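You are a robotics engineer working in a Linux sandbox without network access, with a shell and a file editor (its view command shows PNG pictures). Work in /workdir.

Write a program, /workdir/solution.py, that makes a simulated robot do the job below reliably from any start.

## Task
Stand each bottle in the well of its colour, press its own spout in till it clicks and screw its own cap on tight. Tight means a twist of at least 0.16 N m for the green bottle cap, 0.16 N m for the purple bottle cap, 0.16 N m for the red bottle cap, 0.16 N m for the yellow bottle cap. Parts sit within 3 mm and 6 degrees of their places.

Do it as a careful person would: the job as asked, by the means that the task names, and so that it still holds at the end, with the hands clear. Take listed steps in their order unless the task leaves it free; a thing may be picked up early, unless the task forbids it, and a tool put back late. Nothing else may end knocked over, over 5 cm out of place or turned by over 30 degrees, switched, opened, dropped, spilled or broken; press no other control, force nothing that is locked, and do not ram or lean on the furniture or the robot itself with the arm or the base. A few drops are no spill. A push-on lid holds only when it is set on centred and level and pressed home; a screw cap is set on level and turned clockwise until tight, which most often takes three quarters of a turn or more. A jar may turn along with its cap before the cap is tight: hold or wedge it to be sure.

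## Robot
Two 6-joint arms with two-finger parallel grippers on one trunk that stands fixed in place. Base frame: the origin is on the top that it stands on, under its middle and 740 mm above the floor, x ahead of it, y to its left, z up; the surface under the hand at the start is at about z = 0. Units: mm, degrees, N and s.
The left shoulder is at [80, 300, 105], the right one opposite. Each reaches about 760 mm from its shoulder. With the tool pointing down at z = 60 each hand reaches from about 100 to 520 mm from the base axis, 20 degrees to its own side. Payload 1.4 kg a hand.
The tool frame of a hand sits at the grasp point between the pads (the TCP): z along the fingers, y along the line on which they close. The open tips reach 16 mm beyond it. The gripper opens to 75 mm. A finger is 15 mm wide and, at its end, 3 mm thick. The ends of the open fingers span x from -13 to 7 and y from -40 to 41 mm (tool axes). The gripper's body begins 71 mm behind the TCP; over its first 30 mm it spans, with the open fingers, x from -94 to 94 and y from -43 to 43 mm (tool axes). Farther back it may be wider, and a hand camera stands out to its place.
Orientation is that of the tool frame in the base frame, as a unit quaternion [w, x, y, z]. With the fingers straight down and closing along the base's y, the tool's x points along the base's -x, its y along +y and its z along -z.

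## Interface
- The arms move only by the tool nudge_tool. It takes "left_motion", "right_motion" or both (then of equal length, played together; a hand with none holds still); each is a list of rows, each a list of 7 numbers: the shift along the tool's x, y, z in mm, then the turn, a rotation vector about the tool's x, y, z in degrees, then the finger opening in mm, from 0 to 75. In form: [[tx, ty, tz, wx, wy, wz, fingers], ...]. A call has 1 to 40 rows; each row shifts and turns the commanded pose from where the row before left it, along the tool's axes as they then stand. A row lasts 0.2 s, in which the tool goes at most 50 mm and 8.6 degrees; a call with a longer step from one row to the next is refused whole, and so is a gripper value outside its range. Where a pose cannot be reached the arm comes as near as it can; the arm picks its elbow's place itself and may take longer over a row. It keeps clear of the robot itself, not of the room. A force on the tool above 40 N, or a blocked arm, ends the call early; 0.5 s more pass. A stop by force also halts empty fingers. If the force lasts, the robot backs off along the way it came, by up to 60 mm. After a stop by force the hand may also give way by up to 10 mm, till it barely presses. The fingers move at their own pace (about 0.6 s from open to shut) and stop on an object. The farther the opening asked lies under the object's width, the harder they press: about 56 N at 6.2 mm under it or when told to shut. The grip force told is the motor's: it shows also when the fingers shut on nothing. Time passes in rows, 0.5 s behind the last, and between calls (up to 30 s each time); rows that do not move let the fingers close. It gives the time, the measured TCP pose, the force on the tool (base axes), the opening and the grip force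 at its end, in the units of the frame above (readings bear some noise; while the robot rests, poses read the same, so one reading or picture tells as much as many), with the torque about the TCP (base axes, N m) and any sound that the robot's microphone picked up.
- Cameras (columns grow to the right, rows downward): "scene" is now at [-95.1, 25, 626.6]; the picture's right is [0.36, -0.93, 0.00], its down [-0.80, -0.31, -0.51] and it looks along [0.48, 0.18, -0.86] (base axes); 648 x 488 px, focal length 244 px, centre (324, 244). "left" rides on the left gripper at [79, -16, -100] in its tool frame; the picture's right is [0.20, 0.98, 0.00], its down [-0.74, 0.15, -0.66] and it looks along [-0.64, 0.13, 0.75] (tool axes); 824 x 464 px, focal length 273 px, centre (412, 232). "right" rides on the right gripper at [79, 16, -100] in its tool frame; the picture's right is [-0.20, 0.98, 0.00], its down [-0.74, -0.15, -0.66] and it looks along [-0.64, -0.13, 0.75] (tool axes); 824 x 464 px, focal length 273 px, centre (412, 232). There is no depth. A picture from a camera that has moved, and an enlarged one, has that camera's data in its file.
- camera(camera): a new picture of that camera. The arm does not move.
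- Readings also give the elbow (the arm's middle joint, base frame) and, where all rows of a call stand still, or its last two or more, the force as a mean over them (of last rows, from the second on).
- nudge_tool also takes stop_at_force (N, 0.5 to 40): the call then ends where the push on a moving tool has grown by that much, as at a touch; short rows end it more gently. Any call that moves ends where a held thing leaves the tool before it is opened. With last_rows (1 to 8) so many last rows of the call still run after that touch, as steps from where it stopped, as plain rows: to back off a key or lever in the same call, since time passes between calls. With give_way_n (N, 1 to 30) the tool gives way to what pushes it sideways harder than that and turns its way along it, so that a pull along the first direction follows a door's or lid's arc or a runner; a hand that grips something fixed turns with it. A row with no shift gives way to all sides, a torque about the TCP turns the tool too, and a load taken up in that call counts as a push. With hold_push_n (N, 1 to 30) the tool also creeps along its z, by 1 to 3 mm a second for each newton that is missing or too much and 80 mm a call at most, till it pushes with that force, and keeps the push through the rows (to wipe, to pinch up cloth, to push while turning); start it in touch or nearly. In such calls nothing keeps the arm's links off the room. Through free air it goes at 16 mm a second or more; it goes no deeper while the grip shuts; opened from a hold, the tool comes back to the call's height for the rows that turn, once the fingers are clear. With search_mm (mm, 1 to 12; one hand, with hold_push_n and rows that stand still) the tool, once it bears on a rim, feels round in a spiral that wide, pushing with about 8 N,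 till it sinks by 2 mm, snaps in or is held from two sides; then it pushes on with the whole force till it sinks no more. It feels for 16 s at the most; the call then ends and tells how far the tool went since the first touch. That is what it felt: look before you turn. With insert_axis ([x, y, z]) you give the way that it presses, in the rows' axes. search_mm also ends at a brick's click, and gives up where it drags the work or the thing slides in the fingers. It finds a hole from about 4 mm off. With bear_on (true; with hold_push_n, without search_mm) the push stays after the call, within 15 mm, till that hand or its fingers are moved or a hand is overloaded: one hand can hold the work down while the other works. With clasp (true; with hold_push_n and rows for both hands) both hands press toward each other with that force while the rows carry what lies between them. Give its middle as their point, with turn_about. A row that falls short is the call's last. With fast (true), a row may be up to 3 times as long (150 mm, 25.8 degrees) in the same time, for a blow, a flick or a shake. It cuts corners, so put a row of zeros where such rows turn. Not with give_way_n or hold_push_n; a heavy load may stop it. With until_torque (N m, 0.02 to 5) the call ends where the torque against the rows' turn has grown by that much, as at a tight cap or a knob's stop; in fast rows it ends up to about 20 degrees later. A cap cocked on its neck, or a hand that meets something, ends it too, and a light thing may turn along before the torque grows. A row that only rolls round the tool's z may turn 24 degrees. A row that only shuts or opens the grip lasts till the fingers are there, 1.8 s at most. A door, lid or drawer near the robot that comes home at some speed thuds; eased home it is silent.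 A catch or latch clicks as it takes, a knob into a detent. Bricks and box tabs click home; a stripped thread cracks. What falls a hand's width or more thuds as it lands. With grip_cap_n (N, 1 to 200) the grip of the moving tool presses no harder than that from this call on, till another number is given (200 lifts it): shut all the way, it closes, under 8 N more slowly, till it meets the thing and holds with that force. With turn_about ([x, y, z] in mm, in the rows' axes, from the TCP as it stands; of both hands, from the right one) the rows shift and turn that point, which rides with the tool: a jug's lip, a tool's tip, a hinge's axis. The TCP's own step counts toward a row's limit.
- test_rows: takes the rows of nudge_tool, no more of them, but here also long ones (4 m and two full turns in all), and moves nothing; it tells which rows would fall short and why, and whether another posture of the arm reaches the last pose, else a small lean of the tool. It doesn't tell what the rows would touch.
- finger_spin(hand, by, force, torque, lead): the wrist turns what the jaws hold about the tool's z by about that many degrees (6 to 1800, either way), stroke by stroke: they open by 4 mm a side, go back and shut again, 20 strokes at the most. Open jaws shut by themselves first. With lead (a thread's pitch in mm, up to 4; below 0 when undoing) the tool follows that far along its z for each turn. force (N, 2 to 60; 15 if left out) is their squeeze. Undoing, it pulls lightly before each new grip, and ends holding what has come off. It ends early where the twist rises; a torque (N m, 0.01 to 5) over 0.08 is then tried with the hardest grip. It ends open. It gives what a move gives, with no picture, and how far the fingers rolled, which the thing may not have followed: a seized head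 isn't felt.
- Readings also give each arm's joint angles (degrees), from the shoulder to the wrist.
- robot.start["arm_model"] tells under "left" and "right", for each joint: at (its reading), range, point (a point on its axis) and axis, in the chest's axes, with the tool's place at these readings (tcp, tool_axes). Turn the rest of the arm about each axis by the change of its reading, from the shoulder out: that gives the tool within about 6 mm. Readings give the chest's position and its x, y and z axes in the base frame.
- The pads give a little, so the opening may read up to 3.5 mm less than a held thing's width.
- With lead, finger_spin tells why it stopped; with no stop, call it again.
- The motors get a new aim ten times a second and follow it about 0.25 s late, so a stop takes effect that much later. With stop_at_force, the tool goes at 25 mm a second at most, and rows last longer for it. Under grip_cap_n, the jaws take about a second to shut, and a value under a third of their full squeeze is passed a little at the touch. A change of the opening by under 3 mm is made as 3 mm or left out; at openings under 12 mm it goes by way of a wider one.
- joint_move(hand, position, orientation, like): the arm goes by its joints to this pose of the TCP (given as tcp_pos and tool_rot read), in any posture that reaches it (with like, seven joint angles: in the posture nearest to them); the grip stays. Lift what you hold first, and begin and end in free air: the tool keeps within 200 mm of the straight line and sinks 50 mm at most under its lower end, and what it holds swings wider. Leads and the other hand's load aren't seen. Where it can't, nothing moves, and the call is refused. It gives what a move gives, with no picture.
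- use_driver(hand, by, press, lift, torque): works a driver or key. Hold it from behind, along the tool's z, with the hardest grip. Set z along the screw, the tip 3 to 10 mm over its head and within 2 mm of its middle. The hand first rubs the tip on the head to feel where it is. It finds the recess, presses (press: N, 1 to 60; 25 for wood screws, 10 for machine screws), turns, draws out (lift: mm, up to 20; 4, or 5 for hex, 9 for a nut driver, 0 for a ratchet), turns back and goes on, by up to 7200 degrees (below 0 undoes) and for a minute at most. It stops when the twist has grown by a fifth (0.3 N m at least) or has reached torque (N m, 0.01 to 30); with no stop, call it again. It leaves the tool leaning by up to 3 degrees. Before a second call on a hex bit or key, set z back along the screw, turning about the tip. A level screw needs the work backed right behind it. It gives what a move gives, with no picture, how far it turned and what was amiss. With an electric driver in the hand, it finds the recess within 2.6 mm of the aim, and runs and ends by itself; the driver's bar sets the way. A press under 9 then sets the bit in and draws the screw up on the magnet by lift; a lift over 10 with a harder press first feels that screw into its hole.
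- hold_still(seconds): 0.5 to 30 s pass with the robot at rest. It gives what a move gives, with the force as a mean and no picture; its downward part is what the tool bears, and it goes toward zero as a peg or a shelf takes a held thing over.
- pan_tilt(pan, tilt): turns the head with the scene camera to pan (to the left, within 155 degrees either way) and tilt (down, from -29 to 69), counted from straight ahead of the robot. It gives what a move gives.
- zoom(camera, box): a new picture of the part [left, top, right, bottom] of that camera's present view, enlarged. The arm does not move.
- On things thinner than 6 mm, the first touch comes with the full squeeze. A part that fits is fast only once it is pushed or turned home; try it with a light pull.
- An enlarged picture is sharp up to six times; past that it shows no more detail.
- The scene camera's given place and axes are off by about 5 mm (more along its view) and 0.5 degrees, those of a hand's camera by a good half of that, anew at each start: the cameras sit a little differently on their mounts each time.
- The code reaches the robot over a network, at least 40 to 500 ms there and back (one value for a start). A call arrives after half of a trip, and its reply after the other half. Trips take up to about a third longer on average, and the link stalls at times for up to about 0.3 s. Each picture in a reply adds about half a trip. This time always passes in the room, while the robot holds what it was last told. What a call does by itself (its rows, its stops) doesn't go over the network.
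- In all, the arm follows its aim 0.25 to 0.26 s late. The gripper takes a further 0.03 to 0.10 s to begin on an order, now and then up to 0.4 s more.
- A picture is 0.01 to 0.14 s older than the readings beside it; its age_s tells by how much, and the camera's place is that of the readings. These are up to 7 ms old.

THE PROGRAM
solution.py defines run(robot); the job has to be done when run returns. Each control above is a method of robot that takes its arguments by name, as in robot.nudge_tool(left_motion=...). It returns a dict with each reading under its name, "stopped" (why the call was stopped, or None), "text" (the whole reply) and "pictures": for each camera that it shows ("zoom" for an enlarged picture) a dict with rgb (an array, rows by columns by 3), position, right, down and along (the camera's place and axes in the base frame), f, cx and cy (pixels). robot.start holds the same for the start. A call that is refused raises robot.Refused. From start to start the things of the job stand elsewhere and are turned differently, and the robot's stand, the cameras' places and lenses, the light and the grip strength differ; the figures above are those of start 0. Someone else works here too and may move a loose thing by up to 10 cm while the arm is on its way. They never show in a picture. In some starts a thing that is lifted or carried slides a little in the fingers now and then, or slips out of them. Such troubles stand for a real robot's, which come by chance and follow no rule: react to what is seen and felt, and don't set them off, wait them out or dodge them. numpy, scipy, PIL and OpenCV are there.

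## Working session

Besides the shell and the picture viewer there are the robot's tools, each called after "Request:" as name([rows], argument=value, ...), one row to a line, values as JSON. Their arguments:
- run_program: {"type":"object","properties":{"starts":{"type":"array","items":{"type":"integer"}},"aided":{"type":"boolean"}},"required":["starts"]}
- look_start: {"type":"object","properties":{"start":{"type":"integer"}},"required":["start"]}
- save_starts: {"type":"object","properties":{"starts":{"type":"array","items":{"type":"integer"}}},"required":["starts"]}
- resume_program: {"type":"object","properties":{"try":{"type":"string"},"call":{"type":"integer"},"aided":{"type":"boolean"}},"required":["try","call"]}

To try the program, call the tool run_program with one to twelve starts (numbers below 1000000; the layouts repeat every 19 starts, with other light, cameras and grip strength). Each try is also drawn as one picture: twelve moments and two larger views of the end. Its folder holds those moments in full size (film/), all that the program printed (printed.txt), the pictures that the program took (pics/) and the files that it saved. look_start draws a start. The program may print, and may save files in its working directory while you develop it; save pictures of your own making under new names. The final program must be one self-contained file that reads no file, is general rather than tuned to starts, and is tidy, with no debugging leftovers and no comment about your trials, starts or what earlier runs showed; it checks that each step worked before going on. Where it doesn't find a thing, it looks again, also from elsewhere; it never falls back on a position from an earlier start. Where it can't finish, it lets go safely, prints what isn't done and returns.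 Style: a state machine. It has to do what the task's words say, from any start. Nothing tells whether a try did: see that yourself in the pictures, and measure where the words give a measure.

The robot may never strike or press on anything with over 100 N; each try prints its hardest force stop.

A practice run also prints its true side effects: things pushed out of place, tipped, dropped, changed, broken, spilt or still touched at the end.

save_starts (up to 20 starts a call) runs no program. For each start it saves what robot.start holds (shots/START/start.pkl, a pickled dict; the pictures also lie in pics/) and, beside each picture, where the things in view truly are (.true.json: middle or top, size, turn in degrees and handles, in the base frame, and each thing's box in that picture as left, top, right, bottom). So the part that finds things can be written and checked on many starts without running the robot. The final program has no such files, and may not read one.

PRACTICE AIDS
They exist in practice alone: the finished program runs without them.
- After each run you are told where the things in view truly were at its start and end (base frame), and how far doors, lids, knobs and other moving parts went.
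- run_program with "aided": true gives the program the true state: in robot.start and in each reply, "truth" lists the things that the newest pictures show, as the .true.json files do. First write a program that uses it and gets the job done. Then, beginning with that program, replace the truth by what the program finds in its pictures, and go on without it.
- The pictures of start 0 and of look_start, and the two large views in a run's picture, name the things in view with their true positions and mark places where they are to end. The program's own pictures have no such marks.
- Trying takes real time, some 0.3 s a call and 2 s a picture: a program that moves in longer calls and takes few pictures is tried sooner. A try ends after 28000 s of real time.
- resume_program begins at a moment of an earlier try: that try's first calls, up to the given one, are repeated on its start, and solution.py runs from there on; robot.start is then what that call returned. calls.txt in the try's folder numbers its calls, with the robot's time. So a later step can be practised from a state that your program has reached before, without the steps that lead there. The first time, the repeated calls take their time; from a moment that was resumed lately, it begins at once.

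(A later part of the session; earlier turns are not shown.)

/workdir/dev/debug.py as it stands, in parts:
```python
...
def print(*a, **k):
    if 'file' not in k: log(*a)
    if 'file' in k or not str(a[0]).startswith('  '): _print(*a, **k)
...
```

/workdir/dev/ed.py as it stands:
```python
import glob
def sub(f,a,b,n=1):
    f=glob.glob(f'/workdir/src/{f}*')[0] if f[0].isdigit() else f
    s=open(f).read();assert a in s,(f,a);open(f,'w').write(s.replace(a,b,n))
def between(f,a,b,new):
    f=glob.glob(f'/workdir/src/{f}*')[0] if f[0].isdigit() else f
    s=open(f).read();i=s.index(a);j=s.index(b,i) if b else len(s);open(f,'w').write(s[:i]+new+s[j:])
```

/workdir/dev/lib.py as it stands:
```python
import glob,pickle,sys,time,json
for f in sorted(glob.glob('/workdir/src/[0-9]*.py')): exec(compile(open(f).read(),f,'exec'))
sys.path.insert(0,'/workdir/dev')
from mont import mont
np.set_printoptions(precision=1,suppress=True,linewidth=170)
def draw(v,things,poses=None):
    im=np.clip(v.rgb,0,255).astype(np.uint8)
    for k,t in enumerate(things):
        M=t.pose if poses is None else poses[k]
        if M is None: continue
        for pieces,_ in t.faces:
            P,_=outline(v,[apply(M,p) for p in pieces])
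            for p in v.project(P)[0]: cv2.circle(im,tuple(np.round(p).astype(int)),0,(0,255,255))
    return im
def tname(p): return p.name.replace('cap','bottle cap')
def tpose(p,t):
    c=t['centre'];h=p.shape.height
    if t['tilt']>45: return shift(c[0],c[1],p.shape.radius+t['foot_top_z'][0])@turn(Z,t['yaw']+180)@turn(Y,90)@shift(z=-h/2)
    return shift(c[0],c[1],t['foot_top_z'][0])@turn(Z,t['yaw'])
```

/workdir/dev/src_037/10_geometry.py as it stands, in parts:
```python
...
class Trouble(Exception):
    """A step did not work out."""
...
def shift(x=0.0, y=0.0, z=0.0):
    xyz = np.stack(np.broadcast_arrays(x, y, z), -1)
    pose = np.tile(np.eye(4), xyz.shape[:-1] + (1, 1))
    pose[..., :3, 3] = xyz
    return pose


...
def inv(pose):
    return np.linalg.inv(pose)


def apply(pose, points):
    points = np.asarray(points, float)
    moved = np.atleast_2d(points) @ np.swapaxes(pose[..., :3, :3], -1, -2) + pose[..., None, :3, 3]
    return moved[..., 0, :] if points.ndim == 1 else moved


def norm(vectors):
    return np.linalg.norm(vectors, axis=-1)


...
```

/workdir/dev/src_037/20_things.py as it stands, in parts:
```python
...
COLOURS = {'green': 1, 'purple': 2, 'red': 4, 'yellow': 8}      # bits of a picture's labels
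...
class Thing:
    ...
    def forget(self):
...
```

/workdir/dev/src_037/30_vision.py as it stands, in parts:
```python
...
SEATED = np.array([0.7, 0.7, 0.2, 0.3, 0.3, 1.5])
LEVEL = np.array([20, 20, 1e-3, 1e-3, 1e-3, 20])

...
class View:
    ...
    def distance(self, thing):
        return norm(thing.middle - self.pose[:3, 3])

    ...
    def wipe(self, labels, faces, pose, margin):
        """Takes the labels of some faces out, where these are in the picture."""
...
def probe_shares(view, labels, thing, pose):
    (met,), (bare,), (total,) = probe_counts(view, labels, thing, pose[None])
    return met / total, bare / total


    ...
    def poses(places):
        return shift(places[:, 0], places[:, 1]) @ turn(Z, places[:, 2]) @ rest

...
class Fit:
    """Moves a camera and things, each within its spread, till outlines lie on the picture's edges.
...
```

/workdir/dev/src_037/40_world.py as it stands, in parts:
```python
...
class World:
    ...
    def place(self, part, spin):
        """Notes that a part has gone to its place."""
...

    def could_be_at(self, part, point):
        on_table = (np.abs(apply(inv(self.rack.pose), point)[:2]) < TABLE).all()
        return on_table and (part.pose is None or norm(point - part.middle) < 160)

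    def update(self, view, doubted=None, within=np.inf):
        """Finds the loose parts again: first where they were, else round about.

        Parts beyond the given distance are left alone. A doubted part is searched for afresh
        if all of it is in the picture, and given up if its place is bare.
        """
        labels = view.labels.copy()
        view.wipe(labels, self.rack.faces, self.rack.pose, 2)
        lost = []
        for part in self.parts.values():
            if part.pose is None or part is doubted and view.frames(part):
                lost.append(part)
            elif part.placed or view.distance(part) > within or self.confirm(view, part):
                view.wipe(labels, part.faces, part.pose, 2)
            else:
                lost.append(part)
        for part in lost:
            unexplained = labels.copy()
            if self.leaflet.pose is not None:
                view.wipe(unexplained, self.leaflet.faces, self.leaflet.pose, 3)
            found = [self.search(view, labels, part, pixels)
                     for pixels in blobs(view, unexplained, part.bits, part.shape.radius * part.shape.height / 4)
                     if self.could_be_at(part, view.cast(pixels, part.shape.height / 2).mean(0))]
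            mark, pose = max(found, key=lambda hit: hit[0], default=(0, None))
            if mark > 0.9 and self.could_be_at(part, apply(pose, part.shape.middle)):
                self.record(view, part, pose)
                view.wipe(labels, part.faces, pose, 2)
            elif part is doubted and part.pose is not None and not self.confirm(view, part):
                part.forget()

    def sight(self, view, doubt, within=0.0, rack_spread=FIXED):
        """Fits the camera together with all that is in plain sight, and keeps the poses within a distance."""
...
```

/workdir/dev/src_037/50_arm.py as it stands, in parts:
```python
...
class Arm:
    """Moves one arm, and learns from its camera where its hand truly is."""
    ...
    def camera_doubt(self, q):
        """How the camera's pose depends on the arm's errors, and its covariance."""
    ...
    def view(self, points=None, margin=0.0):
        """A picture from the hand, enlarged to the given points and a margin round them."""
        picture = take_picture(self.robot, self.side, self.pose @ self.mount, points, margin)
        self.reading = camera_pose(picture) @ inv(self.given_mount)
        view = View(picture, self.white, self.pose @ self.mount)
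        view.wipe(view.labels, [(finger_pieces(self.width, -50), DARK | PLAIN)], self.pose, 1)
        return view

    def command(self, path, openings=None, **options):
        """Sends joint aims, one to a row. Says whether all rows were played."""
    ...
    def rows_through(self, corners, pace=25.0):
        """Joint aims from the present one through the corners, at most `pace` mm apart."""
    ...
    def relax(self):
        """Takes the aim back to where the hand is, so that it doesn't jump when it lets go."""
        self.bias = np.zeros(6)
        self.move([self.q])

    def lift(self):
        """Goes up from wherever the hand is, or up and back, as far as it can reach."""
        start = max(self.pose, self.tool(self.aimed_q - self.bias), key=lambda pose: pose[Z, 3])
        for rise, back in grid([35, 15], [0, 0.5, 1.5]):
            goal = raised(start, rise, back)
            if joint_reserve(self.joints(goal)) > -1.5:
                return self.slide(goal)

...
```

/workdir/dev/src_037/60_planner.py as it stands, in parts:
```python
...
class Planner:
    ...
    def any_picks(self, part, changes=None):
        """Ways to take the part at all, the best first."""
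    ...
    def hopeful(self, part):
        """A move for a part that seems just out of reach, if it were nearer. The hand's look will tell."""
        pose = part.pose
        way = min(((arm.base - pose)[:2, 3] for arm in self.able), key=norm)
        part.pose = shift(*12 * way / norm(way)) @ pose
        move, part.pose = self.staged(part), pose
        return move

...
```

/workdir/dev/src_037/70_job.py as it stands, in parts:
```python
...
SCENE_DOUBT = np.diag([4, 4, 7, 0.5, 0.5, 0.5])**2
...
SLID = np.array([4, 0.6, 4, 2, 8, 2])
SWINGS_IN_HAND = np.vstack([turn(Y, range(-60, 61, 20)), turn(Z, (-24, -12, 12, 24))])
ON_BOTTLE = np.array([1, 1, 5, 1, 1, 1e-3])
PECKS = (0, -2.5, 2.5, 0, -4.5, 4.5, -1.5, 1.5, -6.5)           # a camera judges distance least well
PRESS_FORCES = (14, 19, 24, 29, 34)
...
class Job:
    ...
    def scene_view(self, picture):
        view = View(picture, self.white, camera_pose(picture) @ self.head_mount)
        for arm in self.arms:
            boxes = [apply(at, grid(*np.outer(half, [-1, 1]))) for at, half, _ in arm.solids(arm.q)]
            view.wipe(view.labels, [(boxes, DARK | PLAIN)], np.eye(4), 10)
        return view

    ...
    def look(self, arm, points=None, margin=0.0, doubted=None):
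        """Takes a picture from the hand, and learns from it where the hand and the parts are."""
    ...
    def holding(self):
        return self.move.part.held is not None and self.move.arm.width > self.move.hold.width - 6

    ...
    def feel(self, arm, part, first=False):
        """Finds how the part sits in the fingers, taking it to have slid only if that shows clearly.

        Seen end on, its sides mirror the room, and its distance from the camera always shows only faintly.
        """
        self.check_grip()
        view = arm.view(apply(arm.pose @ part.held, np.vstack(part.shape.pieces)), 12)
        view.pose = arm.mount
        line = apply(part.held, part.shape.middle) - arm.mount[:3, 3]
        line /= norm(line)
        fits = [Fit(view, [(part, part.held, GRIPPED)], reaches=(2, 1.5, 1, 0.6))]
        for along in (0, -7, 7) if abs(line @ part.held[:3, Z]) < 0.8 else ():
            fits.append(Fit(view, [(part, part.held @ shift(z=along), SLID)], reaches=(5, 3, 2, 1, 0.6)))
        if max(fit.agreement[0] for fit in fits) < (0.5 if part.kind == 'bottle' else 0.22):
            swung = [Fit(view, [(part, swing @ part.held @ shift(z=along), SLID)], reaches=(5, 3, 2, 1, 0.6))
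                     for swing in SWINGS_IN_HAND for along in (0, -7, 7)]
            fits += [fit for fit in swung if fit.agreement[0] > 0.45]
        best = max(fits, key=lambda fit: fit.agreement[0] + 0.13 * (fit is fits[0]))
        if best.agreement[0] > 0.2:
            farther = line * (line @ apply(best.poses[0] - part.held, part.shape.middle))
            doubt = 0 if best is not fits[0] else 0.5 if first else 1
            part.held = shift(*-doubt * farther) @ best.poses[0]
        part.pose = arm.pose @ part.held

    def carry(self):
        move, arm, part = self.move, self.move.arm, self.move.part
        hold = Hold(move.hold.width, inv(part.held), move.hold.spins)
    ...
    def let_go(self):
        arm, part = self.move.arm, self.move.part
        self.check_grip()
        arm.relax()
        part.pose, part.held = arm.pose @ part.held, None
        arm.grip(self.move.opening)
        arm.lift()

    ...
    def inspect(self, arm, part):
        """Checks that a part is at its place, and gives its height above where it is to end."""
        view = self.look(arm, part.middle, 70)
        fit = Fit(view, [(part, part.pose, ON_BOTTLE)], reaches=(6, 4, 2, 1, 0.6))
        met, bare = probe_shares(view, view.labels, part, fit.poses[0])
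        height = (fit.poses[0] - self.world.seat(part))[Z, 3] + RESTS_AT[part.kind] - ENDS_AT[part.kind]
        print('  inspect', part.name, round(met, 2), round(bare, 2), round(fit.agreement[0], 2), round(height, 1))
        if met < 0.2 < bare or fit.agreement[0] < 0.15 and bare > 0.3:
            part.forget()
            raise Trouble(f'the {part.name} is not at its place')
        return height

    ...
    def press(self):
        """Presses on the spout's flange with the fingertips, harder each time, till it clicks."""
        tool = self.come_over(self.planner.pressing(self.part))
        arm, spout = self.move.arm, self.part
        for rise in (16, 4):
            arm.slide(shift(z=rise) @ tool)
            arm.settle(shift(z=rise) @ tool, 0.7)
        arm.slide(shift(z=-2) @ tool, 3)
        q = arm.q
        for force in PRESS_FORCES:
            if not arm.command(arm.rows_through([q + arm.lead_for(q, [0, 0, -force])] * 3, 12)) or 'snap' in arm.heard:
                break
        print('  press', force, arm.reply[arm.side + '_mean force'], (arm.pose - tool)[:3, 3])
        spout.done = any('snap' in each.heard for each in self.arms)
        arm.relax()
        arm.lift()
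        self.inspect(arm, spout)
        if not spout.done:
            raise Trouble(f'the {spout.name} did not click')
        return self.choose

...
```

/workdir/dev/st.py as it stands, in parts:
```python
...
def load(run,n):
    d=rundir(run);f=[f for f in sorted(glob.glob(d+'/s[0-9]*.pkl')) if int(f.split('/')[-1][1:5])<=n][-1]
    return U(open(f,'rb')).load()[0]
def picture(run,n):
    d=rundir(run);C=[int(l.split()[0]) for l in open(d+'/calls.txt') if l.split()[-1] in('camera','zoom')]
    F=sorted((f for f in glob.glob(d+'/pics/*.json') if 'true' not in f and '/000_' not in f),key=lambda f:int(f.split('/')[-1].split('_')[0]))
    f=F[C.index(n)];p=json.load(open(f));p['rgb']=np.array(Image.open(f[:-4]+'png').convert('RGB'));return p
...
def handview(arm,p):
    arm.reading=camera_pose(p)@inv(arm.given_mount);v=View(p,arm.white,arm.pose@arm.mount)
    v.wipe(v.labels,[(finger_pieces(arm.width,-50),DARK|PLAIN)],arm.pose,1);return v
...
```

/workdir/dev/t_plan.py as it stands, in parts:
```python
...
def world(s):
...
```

View /workdir/v/m.png

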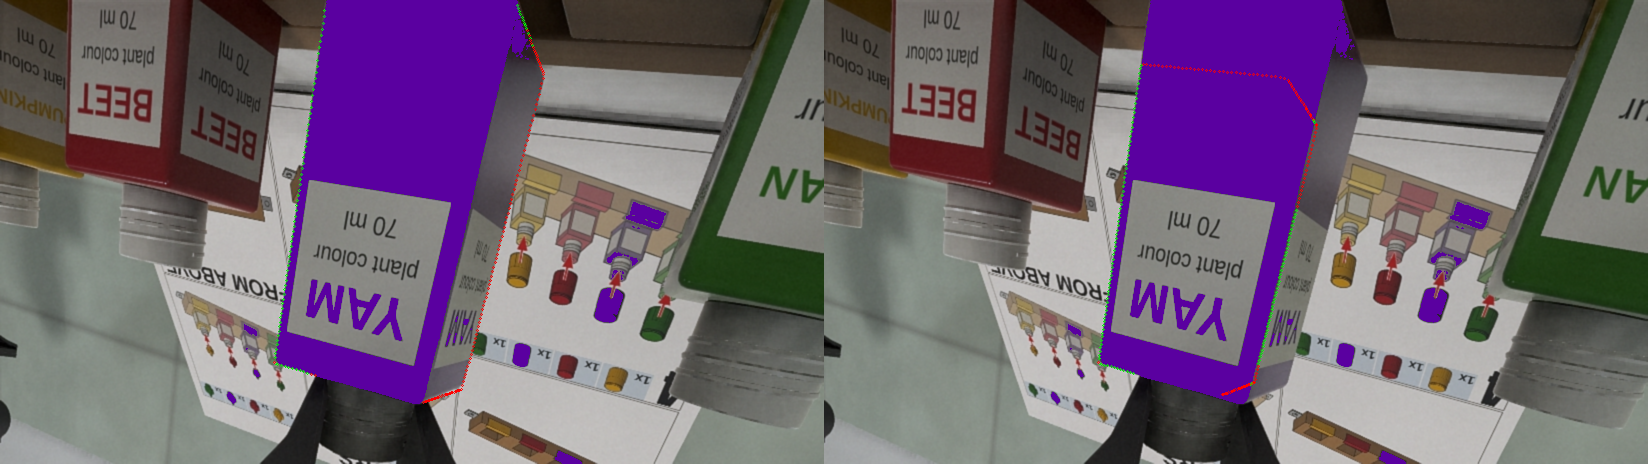

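```bash
cd /workdir && python - <<'EOF'
exec(open('dev/ed.py').read())
between('70',"        if max(fit.agreement[0] for fit in fits) <","        best = max(fits, key=lambda fit: fit.agreement[0] + 0.13","""        plain = max(fit.agreement[0] for fit in fits)
        if plain < (0.5 if part.kind == 'bottle' else 0.22):
            swung = [Fit(view, [(part, swing @ part.held @ shift(z=along), SLID)], reaches=(5, 3, 2, 1, 0.6))
                     for swing in SWINGS_IN_HAND for along in (0, -7, 7)]
            fits += [fit for fit in swung if fit.agreement[0] > max(0.45, plain + 0.2)]
        fits[1:] = [fit for fit in fits[1:] if norm(apply(fit.poses[0] @ inv(part.held), PADS) - PADS) < MOST_SLIDE]
""")
sub('70',"ON_BOTTLE = np.array([1, 1, 5, 1, 1, 1e-3])\n","PADS, MOST_SLIDE = np.array([1, 0, 8]), 17                      # slid farther, a part would have left the pads\n")
sub('30',"LEVEL = np.array","ON_BOTTLE = np.array([1, 1, 5, 1, 1, 1e-3])\nLEVEL = np.array")
sub('70',"""        view.pose = arm.mount
        line =""","""        part.pose = arm.pose @ part.held
        self.world.mask_nearer(view, part)
        view.pose = arm.mount
        line =""")
sub('70',"""        view = self.look(arm, part.middle, 70)
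""","""        view = self.look(arm, part.middle, 70)
        self.world.mask_nearer(view, part)
""")
sub('70',"""        spout.done = any('snap' in each.heard for each in self.arms)
        arm.relax()
        arm.lift()
""","""        arm.relax()
        arm.lift()
        spout.done = any('snap' in each.heard for each in self.arms)
""")
sub('40',"""    def could_be_at(self""","""    def mask_nearer(self, view, part):
        \"\"\"Takes the labels out where parts on the other bottles, or these, may hide this one.\"\"\"
        for other in self.parts.values():
            if other.placed and other.colour != part.colour and view.distance(other) < view.distance(part):
                view.wipe(view.labels, [([*other.shape.pieces, *other.shape.blinds], 255)], other.pose, 1.5)

    def find_on_bottle(self, view, part):
        \"\"\"Sees whether a spout or cap that was given up sits on its bottle after all.\"\"\"
        self.place(part, np.eye(4))
        fit = Fit(view, [(part, part.pose, ON_BOTTLE)], reaches=(3, 2, 1))
        if fit.agreement[0] < 0.45 or probe_shares(view, view.labels, part, fit.poses[0])[0] < 0.55:
            part.forget()

    def could_be_at(self""")
sub('40',"""        for part in self.parts.values():
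            if part.pose is None or part is doubted""","""        for part in self.parts.values():
            if part.pose is None and part.tries and part.kind != 'bottle' and self.parts['bottle', part.colour].placed:
                self.find_on_bottle(view, part)
            if part.pose is None or part is doubted""")
sub('60',"""        pose = part.pose
        way =""","""        if self.any_picks(part):
            return None
        pose = part.pose
        way =""")
EOF
cat > dev/t_occ.py <<'EOF'
exec(open('dev/st.py').read())
run='037_start121'
j=load(run,278);w=j.world;p=w.parts['spout','red'];print(p.pose,p.tries)
for n in (281,394,486,487):
    try: pic=picture(run,n)
    except Exception as e: continue
    if norm(np.array(pic['position'])-j.head[:3,3])>50: continue
    v=j.scene_view(pic);v.pose=w.sight(v,SCENE_DOUBT/9).camera
    for p in (w.parts[k,c] for k in('spout','cap') for c in COLOURS):
        old=p.pose;p.forget();w.place(p,np.eye(4));f=Fit(v,[(p,p.pose,ON_BOTTLE)],reaches=(3,2,1));print(n,p.name,np.round(f.agreement,2),np.round(probe_shares(v,v.labels,p,f.poses[0]),2));p.forget();p.pose=old
p=w.parts['spout','red'];w.place(p,np.eye(4));a=j.arms[1]
v=handview(a,picture(run,275));v.pose=w.sight(v,a.camera_doubt(a.q)[1]).camera;w.mask_nearer(v,p)
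f=Fit(v,[(p,p.pose,ON_BOTTLE)],reaches=(6,4,2,1,.6));print(f.agreement,probe_shares(v,v.labels,p,f.poses[0]))
EOF
python dev/t_occ.py
```

```text
None 1
281 green spout [0.] [0. 0.]
281 purple spout [0.] [0. 0.]
281 red spout [0.] [0.9 0. ]
281 yellow spout [0.] [0. 0.]
281 green cap [0.] [0. 0.]
281 purple cap [0.] [0. 0.]
281 red cap [0.] [0.4 0. ]
281 yellow cap [0.] [0.1 0. ]
394 green spout [0.] [0. 0.]
394 purple spout [0.] [0.9 0. ]
394 red spout [0.] [0.9 0. ]
394 yellow spout [0.3] [0.9 0. ]
394 green cap [0.] [0. 0.]
394 purple cap [0.] [0.3 0. ]
394 red cap [0.] [0.4 0. ]
394 yellow cap [0.] [0.4 0. ]
486 green spout [0.] [0.9 0. ]
486 purple spout [0.] [0.9 0. ]
486 red spout [0.] [0.9 0. ]
486 yellow spout [0.3] [0.9 0. ]
486 green cap [0.] [0.3 0. ]
486 purple cap [0.] [0.3 0. ]
486 red cap [0.] [0.4 0. ]
486 yellow cap [0.] [0.4 0. ]
487 green spout [0.] [0.9 0. ]
487 purple spout [0.] [0.9 0. ]
487 red spout [0.] [0.9 0. ]
487 yellow spout [0.3] [0.9 0. ]
487 green cap [0.] [0.3 0. ]
487 purple cap [0.] [0.3 0. ]
487 red cap [0.] [0.4 0. ]
487 yellow cap [0.] [0.4 0. ]
[np.float64(0.0)] (np.float64(0.0), np.float64(0.0))
```

```bash
cd /workdir && sed -i 's/    v=j.scene_view(pic);/    j=load(run,n);w=j.world;[setattr(a,"reading",a.base@chain(a.parking)[3]) for a in j.arms];v=j.scene_view(pic);/; s/^p=w.parts\[.spout.,.red.\];w.place/j=load(run,278);w=j.world;p=w.parts["spout","red"];w.place/' dev/t_occ.py && sed -i 's/np.round(f.agreement,2),np.round(probe_shares(v,v.labels,p,f.poses\[0\]),2)/"%.2f %.2f %.2f"%(*f.agreement,*probe_shares(v,v.labels,p,f.poses[0]))/' dev/t_occ.py && python dev/t_occ.py | grep -v "^487"
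```

```text
None 1
281 green spout 0.00 0.00 0.92
281 purple spout 0.00 0.00 0.89
281 red spout 0.89 0.92 0.08
281 yellow spout 0.00 0.00 0.78
281 green cap 0.00 0.03 0.92
281 purple cap 0.01 0.03 0.86
281 red cap 0.01 0.33 0.58
281 yellow cap 0.00 0.06 0.72
394 green spout 0.00 0.00 0.89
394 purple spout 0.98 0.92 0.08
394 red spout 0.89 0.92 0.08
394 yellow spout 0.85 0.92 0.06
394 green cap 0.00 0.03 0.94
394 purple cap 0.01 0.31 0.61
394 red cap 0.02 0.42 0.50
394 yellow cap 0.00 0.39 0.39
486 green spout 0.98 0.89 0.11
486 purple spout 0.95 0.92 0.08
486 red spout 0.87 0.92 0.08
486 yellow spout 0.85 0.92 0.06
486 green cap 0.00 0.33 0.67
486 purple cap 0.01 0.33 0.58
486 red cap 0.01 0.36 0.56
486 yellow cap 0.00 0.42 0.39
[np.float64(0.0)] (np.float64(0.0), np.float64(0.0))
```

```bash
cd /workdir && cat > dev/x_drop.py <<'EOF'
_follow = Arm.follow; DROPS = {}
def _fo(arm, path):
    job = G['job']; m = job and job.move
    if m and m.part.held is not None and arm is m.arm and job.holding():
        k = m.part.kind; DROPS[k] = DROPS.get(k, 0) + 1
        if DROPS[k] == 2:
            rows = arm.rows_through(path); n = max(1, int(len(rows) * np.random.default_rng(G['n']).uniform(0, 0.8)))
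            arm.command(rows[:n]); w = arm.width
            arm.command([rows[n - 1]] * 3, w + 12); arm.command([rows[n - 1]] * 4, 0)
            print('DROP', m.part.name, (arm.pose @ m.part.held)[:3, 3], arm.heard[-20:])
            raise Trouble('held thing left')
    return _follow(arm, path)
Arm.follow = _fo
EOF
python build.py --extra dev/x_drop.py
```

```text
(no output)
```

Request:
run_program(starts=[0,3,6,10,12,13])

```text
start 0: the program ran to its end; ended at 1479 s after 764 calls; force stops 0; side effects: none; picture: runs/038_start0/film.png
truly, at the start (base frame, mm): green bottle middle [603.0, 465.0, 44.0], turned 75.0 degrees; purple bottle middle [599.0, 290.0, 44.0], turned -133.0 degrees; red bottle middle [306.0, 174.0, 44.0], turned 180.0 degrees; yellow bottle middle [714.0, 129.0, 44.0], turned -63.0 degrees; green spout middle [423.0, 56.0, 11.0], turned -80.0 degrees; green bottle cap middle [482.0, 36.0, 16.0], turned 28.0 degrees; purple spout middle [455.0, 103.0, 11.0], turned 150.0 degrees; purple bottle cap middle [585.0, 119.0, 16.0], turned -50.0 degrees; red spout middle [364.0, 3.0, 11.0], turned -162.0 degrees; red bottle cap middle [239.0, 224.0, 16.0], turned 122.0 degrees; yellow spout middle [262.0, -6.0, 11.0], turned 135.0 degrees; yellow bottle cap middle [204.0, -147.0, 16.0], turned -46.0 degrees; bottle leaflet middle [557.0, -139.0, 133.0], turned -129.0 degrees; spout board middle [140.0, -13.0, 8.0], turned -135.0 degrees
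truly, at the end (base frame, mm): green bottle middle [492.0, 226.0, 52.0], turned 42.0 degrees; purple bottle middle [653.0, 272.0, 18.0], turned -148.0 degrees; red bottle middle [390.0, 124.0, 52.0], turned 132.0 degrees; yellow bottle middle [339.0, 74.0, 52.0], turned -48.0 degrees; green bottle cap middle [492.0, 226.0, 101.0], turned 161.0 degrees; purple spout middle [296.0, 305.0, 11.0], turned -45.0 degrees; purple bottle cap middle [331.0, -151.0, 16.0], turned 15.0 degrees; red bottle cap middle [390.0, 124.0, 101.0], turned 117.0 degrees; yellow bottle cap middle [339.0, 74.0, 101.0], turned -153.0 degrees
DROP purple bottle [571.5 259.9  73.2] 
carry: held thing left
choose: no way to take the purple bottle
choose: no way to take the purple bottle
choose: no way to take the purple bottle
choose: no way to take the purple bottle
DROP yellow spout [258.2  11.2  47.6] 
carry: held thing left
DROP yellow cap [ 203.3 -116.6   43.5] 
carry: held thing left
Not done: purple bottle, purple cap, purple spout
calls 764 done gb rb yb gc rc yc gs rs ys

start 3: the program ran to its end; ended at 2103 s after 1112 calls; force stops 0; side effects: none; picture: runs/038_start3/film.png
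truly, at the start (base frame, mm): green bottle middle [310.0, 334.0, 44.0], turned -74.0 degrees; purple bottle middle [559.0, 164.0, 44.0], turned -25.0 degrees; red bottle middle [534.0, 397.0, 44.0], turned -136.0 degrees; yellow bottle middle [696.0, 376.0, 44.0], turned -126.0 degrees; green spout middle [349.0, 149.0, 11.0], turned -124.0 degrees; green bottle cap middle [197.0, -58.0, 16.0], turned -105.0 degrees; purple spout middle [97.0, -103.0, 11.0], turned 61.0 degrees; purple bottle cap middle [357.0, -13.0, 16.0], turned 112.0 degrees; red spout middle [201.0, -191.0, 11.0], turned -63.0 degrees; red bottle cap middle [256.0, 213.0, 16.0], turned 16.0 degrees; yellow spout middle [246.0, -106.0, 11.0], turned 147.0 degrees; yellow bottle cap middle [277.0, -2.0, 16.0], turned 59.0 degrees; spout board middle [175.0, 23.0, 8.0], turned -135.0 degrees; bottle leaflet middle [736.0, 10.0, 133.0], turned -131.0 degrees
truly, at the end (base frame, mm): green bottle middle [528.0, 262.0, 52.0], turned -138.0 degrees; purple bottle middle [477.0, 211.0, 52.0], turned -47.0 degrees; red bottle middle [426.0, 160.0, 52.0], turned -138.0 degrees; yellow bottle middle [375.0, 109.0, 52.0], turned -137.0 degrees; green bottle cap middle [528.0, 262.0, 101.0], turned 90.0 degrees; purple bottle cap middle [477.0, 211.0, 101.0], turned -154.0 degrees; red bottle cap middle [426.0, 160.0, 101.0], turned 149.0 degrees; yellow bottle cap middle [375.0, 109.0, 101.0], turned -12.0 degrees
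DROP red bottle [525.3 349.8  58.3] 
carry: held thing left
DROP red spout [ 273.1 -120.8   41.1] 
carry: held thing left
fit: the left hand is not where it should be
DROP yellow cap [354.1  13.5 147.3] 
carry: held thing left
All bottles stand in their wells, with spouts in and caps tight.
calls 1112 done gb pb rb yb gc pc rc yc gs ps rs ys

start 6: the program ran to its end; ended at 1321 s after 710 calls; force stops 0; side effects: none; picture: runs/038_start6/film.png
truly, at the start (base frame, mm): green bottle middle [322.0, 231.0, 44.0], turned 0.0 degrees; purple bottle middle [478.0, 83.0, 44.0], turned -38.0 degrees; red bottle middle [545.0, 312.0, 44.0], turned 97.0 degrees; yellow bottle middle [409.0, 260.0, 44.0], turned 141.0 degrees; green spout middle [300.0, -222.0, 11.0], turned 7.0 degrees; green bottle cap middle [389.0, 27.0, 16.0], turned -162.0 degrees; purple spout middle [219.0, -102.0, 11.0], turned 131.0 degrees; purple bottle cap middle [429.0, -47.0, 16.0], turned -40.0 degrees; red spout middle [292.0, 182.0, 11.0], turned -36.0 degrees; red bottle cap middle [363.0, -82.0, 16.0], turned 87.0 degrees; yellow spout middle [52.0, 86.0, 11.0], turned -175.0 degrees; yellow bottle cap middle [232.0, -184.0, 16.0], turned 7.0 degrees; bottle leaflet middle [567.0, -130.0, 133.0], turned -134.0 degrees; spout board middle [140.0, -13.0, 8.0], turned -135.0 degrees
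truly, at the end (base frame, mm): green bottle middle [492.0, 226.0, 52.0], turned -47.0 degrees; purple bottle middle [442.0, 176.0, 52.0], turned -45.0 degrees; red bottle middle [526.0, 299.0, 18.0], turned 87.0 degrees; yellow bottle middle [339.0, 74.0, 52.0], turned 132.0 degrees; green bottle cap middle [492.0, 226.0, 101.0], turned -91.0 degrees; purple spout middle [72.0, -187.0, 10.0], turned -118.0 degrees; purple bottle cap middle [431.0, -44.0, 16.0], turned 50.0 degrees; red spout middle [292.0, 182.0, 11.0], turned -36.0 degrees; red bottle cap middle [411.0, -87.0, 16.0], turned -4.0 degrees; yellow bottle cap middle [339.0, 74.0, 101.0], turned 164.0 degrees
carry: the left arm was stopped: stopped in row 5 (left hand): the held thing left the tool; the commanded pose is now the measured one
DROP purple bottle [487.7 105.9  53.1] 
carry: held thing left
choose: no way to take the red bottle
choose: no way to take the red bottle
choose: no way to take the red bottle
choose: no way to take the red bottle
choose: no way to take the red bottle
choose: no way to take the red bottle
DROP purple spout [327.3 -36.9  99.5] 
carry: held thing left
grasp: the fingers closed to 0.0 mm on the purple spout
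choose: no way to take the purple spout
choose: no way to take the purple spout
choose: no way to take the purple spout
choose: no way to take the purple spout
choose: no way to take the purple spout
DROP green cap [459.3 319.1 153.2] snapthud
carry: held thing left
Not done: red bottle, purple cap, red cap, purple spout, red spout
calls 710 done gb pb yb gc yc gs ys

start 10: the program ran to its end; ended at 1639 s after 867 calls; force stops 0; side effects: none; picture: runs/038_start10/film.png
truly, at the start (base frame, mm): green bottle middle [620.0, 364.0, 44.0], turned 163.0 degrees; purple bottle middle [639.0, 194.0, 44.0], turned 137.0 degrees; red bottle middle [529.0, 61.0, 44.0], turned 83.0 degrees; yellow bottle middle [398.0, 288.0, 44.0], turned -106.0 degrees; green spout middle [157.0, -150.0, 11.0], turned 45.0 degrees; green bottle cap middle [398.0, -4.0, 16.0], turned 41.0 degrees; purple spout middle [148.0, 128.0, 11.0], turned 17.0 degrees; purple bottle cap middle [39.0, -138.0, 16.0], turned 52.0 degrees; red spout middle [317.0, 228.0, 11.0], turned 10.0 degrees; red bottle cap middle [240.0, -152.0, 16.0], turned 107.0 degrees; yellow spout middle [490.0, 130.0, 11.0], turned -26.0 degrees; yellow bottle cap middle [395.0, -169.0, 16.0], turned 97.0 degrees; bottle leaflet middle [688.0, -28.0, 133.0], turned -134.0 degrees; spout board middle [140.0, -13.0, 8.0], turned -135.0 degrees
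truly, at the end (base frame, mm): green bottle middle [492.0, 226.0, 52.0], turned 132.0 degrees; purple bottle middle [441.0, 175.0, 52.0], turned 132.0 degrees; red bottle middle [478.0, 24.0, 18.0], turned 166.0 degrees; yellow bottle middle [339.0, 74.0, 52.0], turned -137.0 degrees; green bottle cap middle [492.0, 226.0, 101.0], turned 133.0 degrees; purple bottle cap middle [441.0, 175.0, 101.0], turned -133.0 degrees; red spout middle [224.0, 262.0, 12.0], turned -37.0 degrees; red bottle cap middle [240.0, -152.0, 16.0], turned 107.0 degrees; yellow bottle cap middle [339.0, 74.0, 101.0], turned -122.0 degrees
DROP red bottle [435.5 103.8  54.2] 
carry: held thing left
choose: no way to take the red bottle
choose: no way to take the red bottle
choose: no way to take the red bottle
choose: no way to take the red bottle
choose: no way to take the red bottle
choose: no way to take the red bottle
DROP yellow spout [377.6 -36.2  87.8] 
carry: held thing left
DROP green cap [405.6 255.3  89.2] snap
carry: held thing left
Not done: red bottle, red cap, red spout
calls 867 done gb pb yb gc pc yc gs ps ys

start 12: the program ran to its end; ended at 1707 s after 935 calls; force stops 0; side effects: none; picture: runs/038_start12/film.png
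truly, at the start (base frame, mm): green bottle middle [615.0, 175.0, 44.0], turned 4.0 degrees; purple bottle middle [641.0, 244.0, 44.0], turned 10.0 degrees; red bottle middle [310.0, 143.0, 44.0], turned -157.0 degrees; yellow bottle middle [529.0, 427.0, 44.0], turned 108.0 degrees; green spout middle [225.0, -144.0, 11.0], turned -55.0 degrees; green bottle cap middle [446.0, -21.0, 16.0], turned -145.0 degrees; purple spout middle [253.0, -225.0, 11.0], turned -128.0 degrees; purple bottle cap middle [93.0, 133.0, 16.0], turned -135.0 degrees; red spout middle [230.0, -46.0, 11.0], turned -176.0 degrees; red bottle cap middle [315.0, -66.0, 16.0], turned 76.0 degrees; yellow spout middle [178.0, 110.0, 11.0], turned 95.0 degrees; yellow bottle cap middle [408.0, -80.0, 16.0], turned 128.0 degrees; spout board middle [105.0, -48.0, 8.0], turned -135.0 degrees; bottle leaflet middle [601.0, -123.0, 133.0], turned -129.0 degrees
truly, at the end (base frame, mm): green bottle middle [457.0, 191.0, 52.0], turned -48.0 degrees; purple bottle middle [406.0, 140.0, 52.0], turned -48.0 degrees; red bottle middle [355.0, 89.0, 52.0], turned 43.0 degrees; yellow bottle middle [304.0, 38.0, 52.0], turned 42.0 degrees; green bottle cap middle [457.0, 191.0, 101.0], turned 47.0 degrees; purple bottle cap middle [406.0, 140.0, 101.0], turned 138.0 degrees; red bottle cap middle [355.0, 89.0, 101.0], turned -169.0 degrees; yellow bottle cap middle [304.0, 38.0, 101.0], turned -123.0 degrees
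DROP red bottle [322.4 115.3  51.7] 
carry: held thing left
DROP green spout [256.3  73.1 110.5] thud
carry: held thing left
DROP red cap [361.8  12.7 234.8] thud
carry: held thing left
All bottles stand in their wells, with spouts in and caps tight.
calls 935 done gb pb rb yb gc pc rc yc gs ps rs ys

start 13: the program ran to its end; ended at 1921 s after 1053 calls; force stops 0; side effects: none; picture: runs/038_start13/film.png
truly, at the start (base frame, mm): green bottle middle [567.0, 125.0, 44.0], turned 50.0 degrees; purple bottle middle [619.0, 86.0, 44.0], turned -44.0 degrees; red bottle middle [355.0, 255.0, 44.0], turned 75.0 degrees; yellow bottle middle [457.0, 355.0, 44.0], turned 121.0 degrees; green spout middle [370.0, 25.0, 11.0], turned 179.0 degrees; green bottle cap middle [267.0, 266.0, 16.0], turned -85.0 degrees; purple spout middle [290.0, -73.0, 11.0], turned -154.0 degrees; purple bottle cap middle [348.0, -130.0, 16.0], turned -57.0 degrees; red spout middle [90.0, -141.0, 11.0], turned 107.0 degrees; red bottle cap middle [359.0, -232.0, 16.0], turned -41.0 degrees; yellow spout middle [229.0, 317.0, 11.0], turned 45.0 degrees; yellow bottle cap middle [527.0, 59.0, 16.0], turned 25.0 degrees; spout board middle [175.0, 23.0, 8.0], turned -135.0 degrees
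truly, at the end (base frame, mm): green bottle middle [528.0, 262.0, 52.0], turned 43.0 degrees; purple bottle middle [477.0, 211.0, 52.0], turned -48.0 degrees; red bottle middle [426.0, 160.0, 52.0], turned 42.0 degrees; yellow bottle middle [375.0, 109.0, 52.0], turned 133.0 degrees; green bottle cap middle [528.0, 262.0, 101.0], turned -179.0 degrees; purple bottle cap middle [477.0, 211.0, 101.0], turned -155.0 degrees; red bottle cap middle [426.0, 160.0, 101.0], turned 9.0 degrees; yellow bottle cap middle [375.0, 109.0, 101.0], turned -61.0 degrees
DROP yellow bottle [342.  139.6  70.4] 
carry: held thing left
DROP yellow spout [261.5 270.7  33. ] snap
carry: held thing left
DROP red cap [425.8 -73.   83.4] 
carry: held thing left
All bottles stand in their wells, with spouts in and caps tight.
calls 1053 done gb pb rb yb gc pc rc yc gs ps rs ys
```

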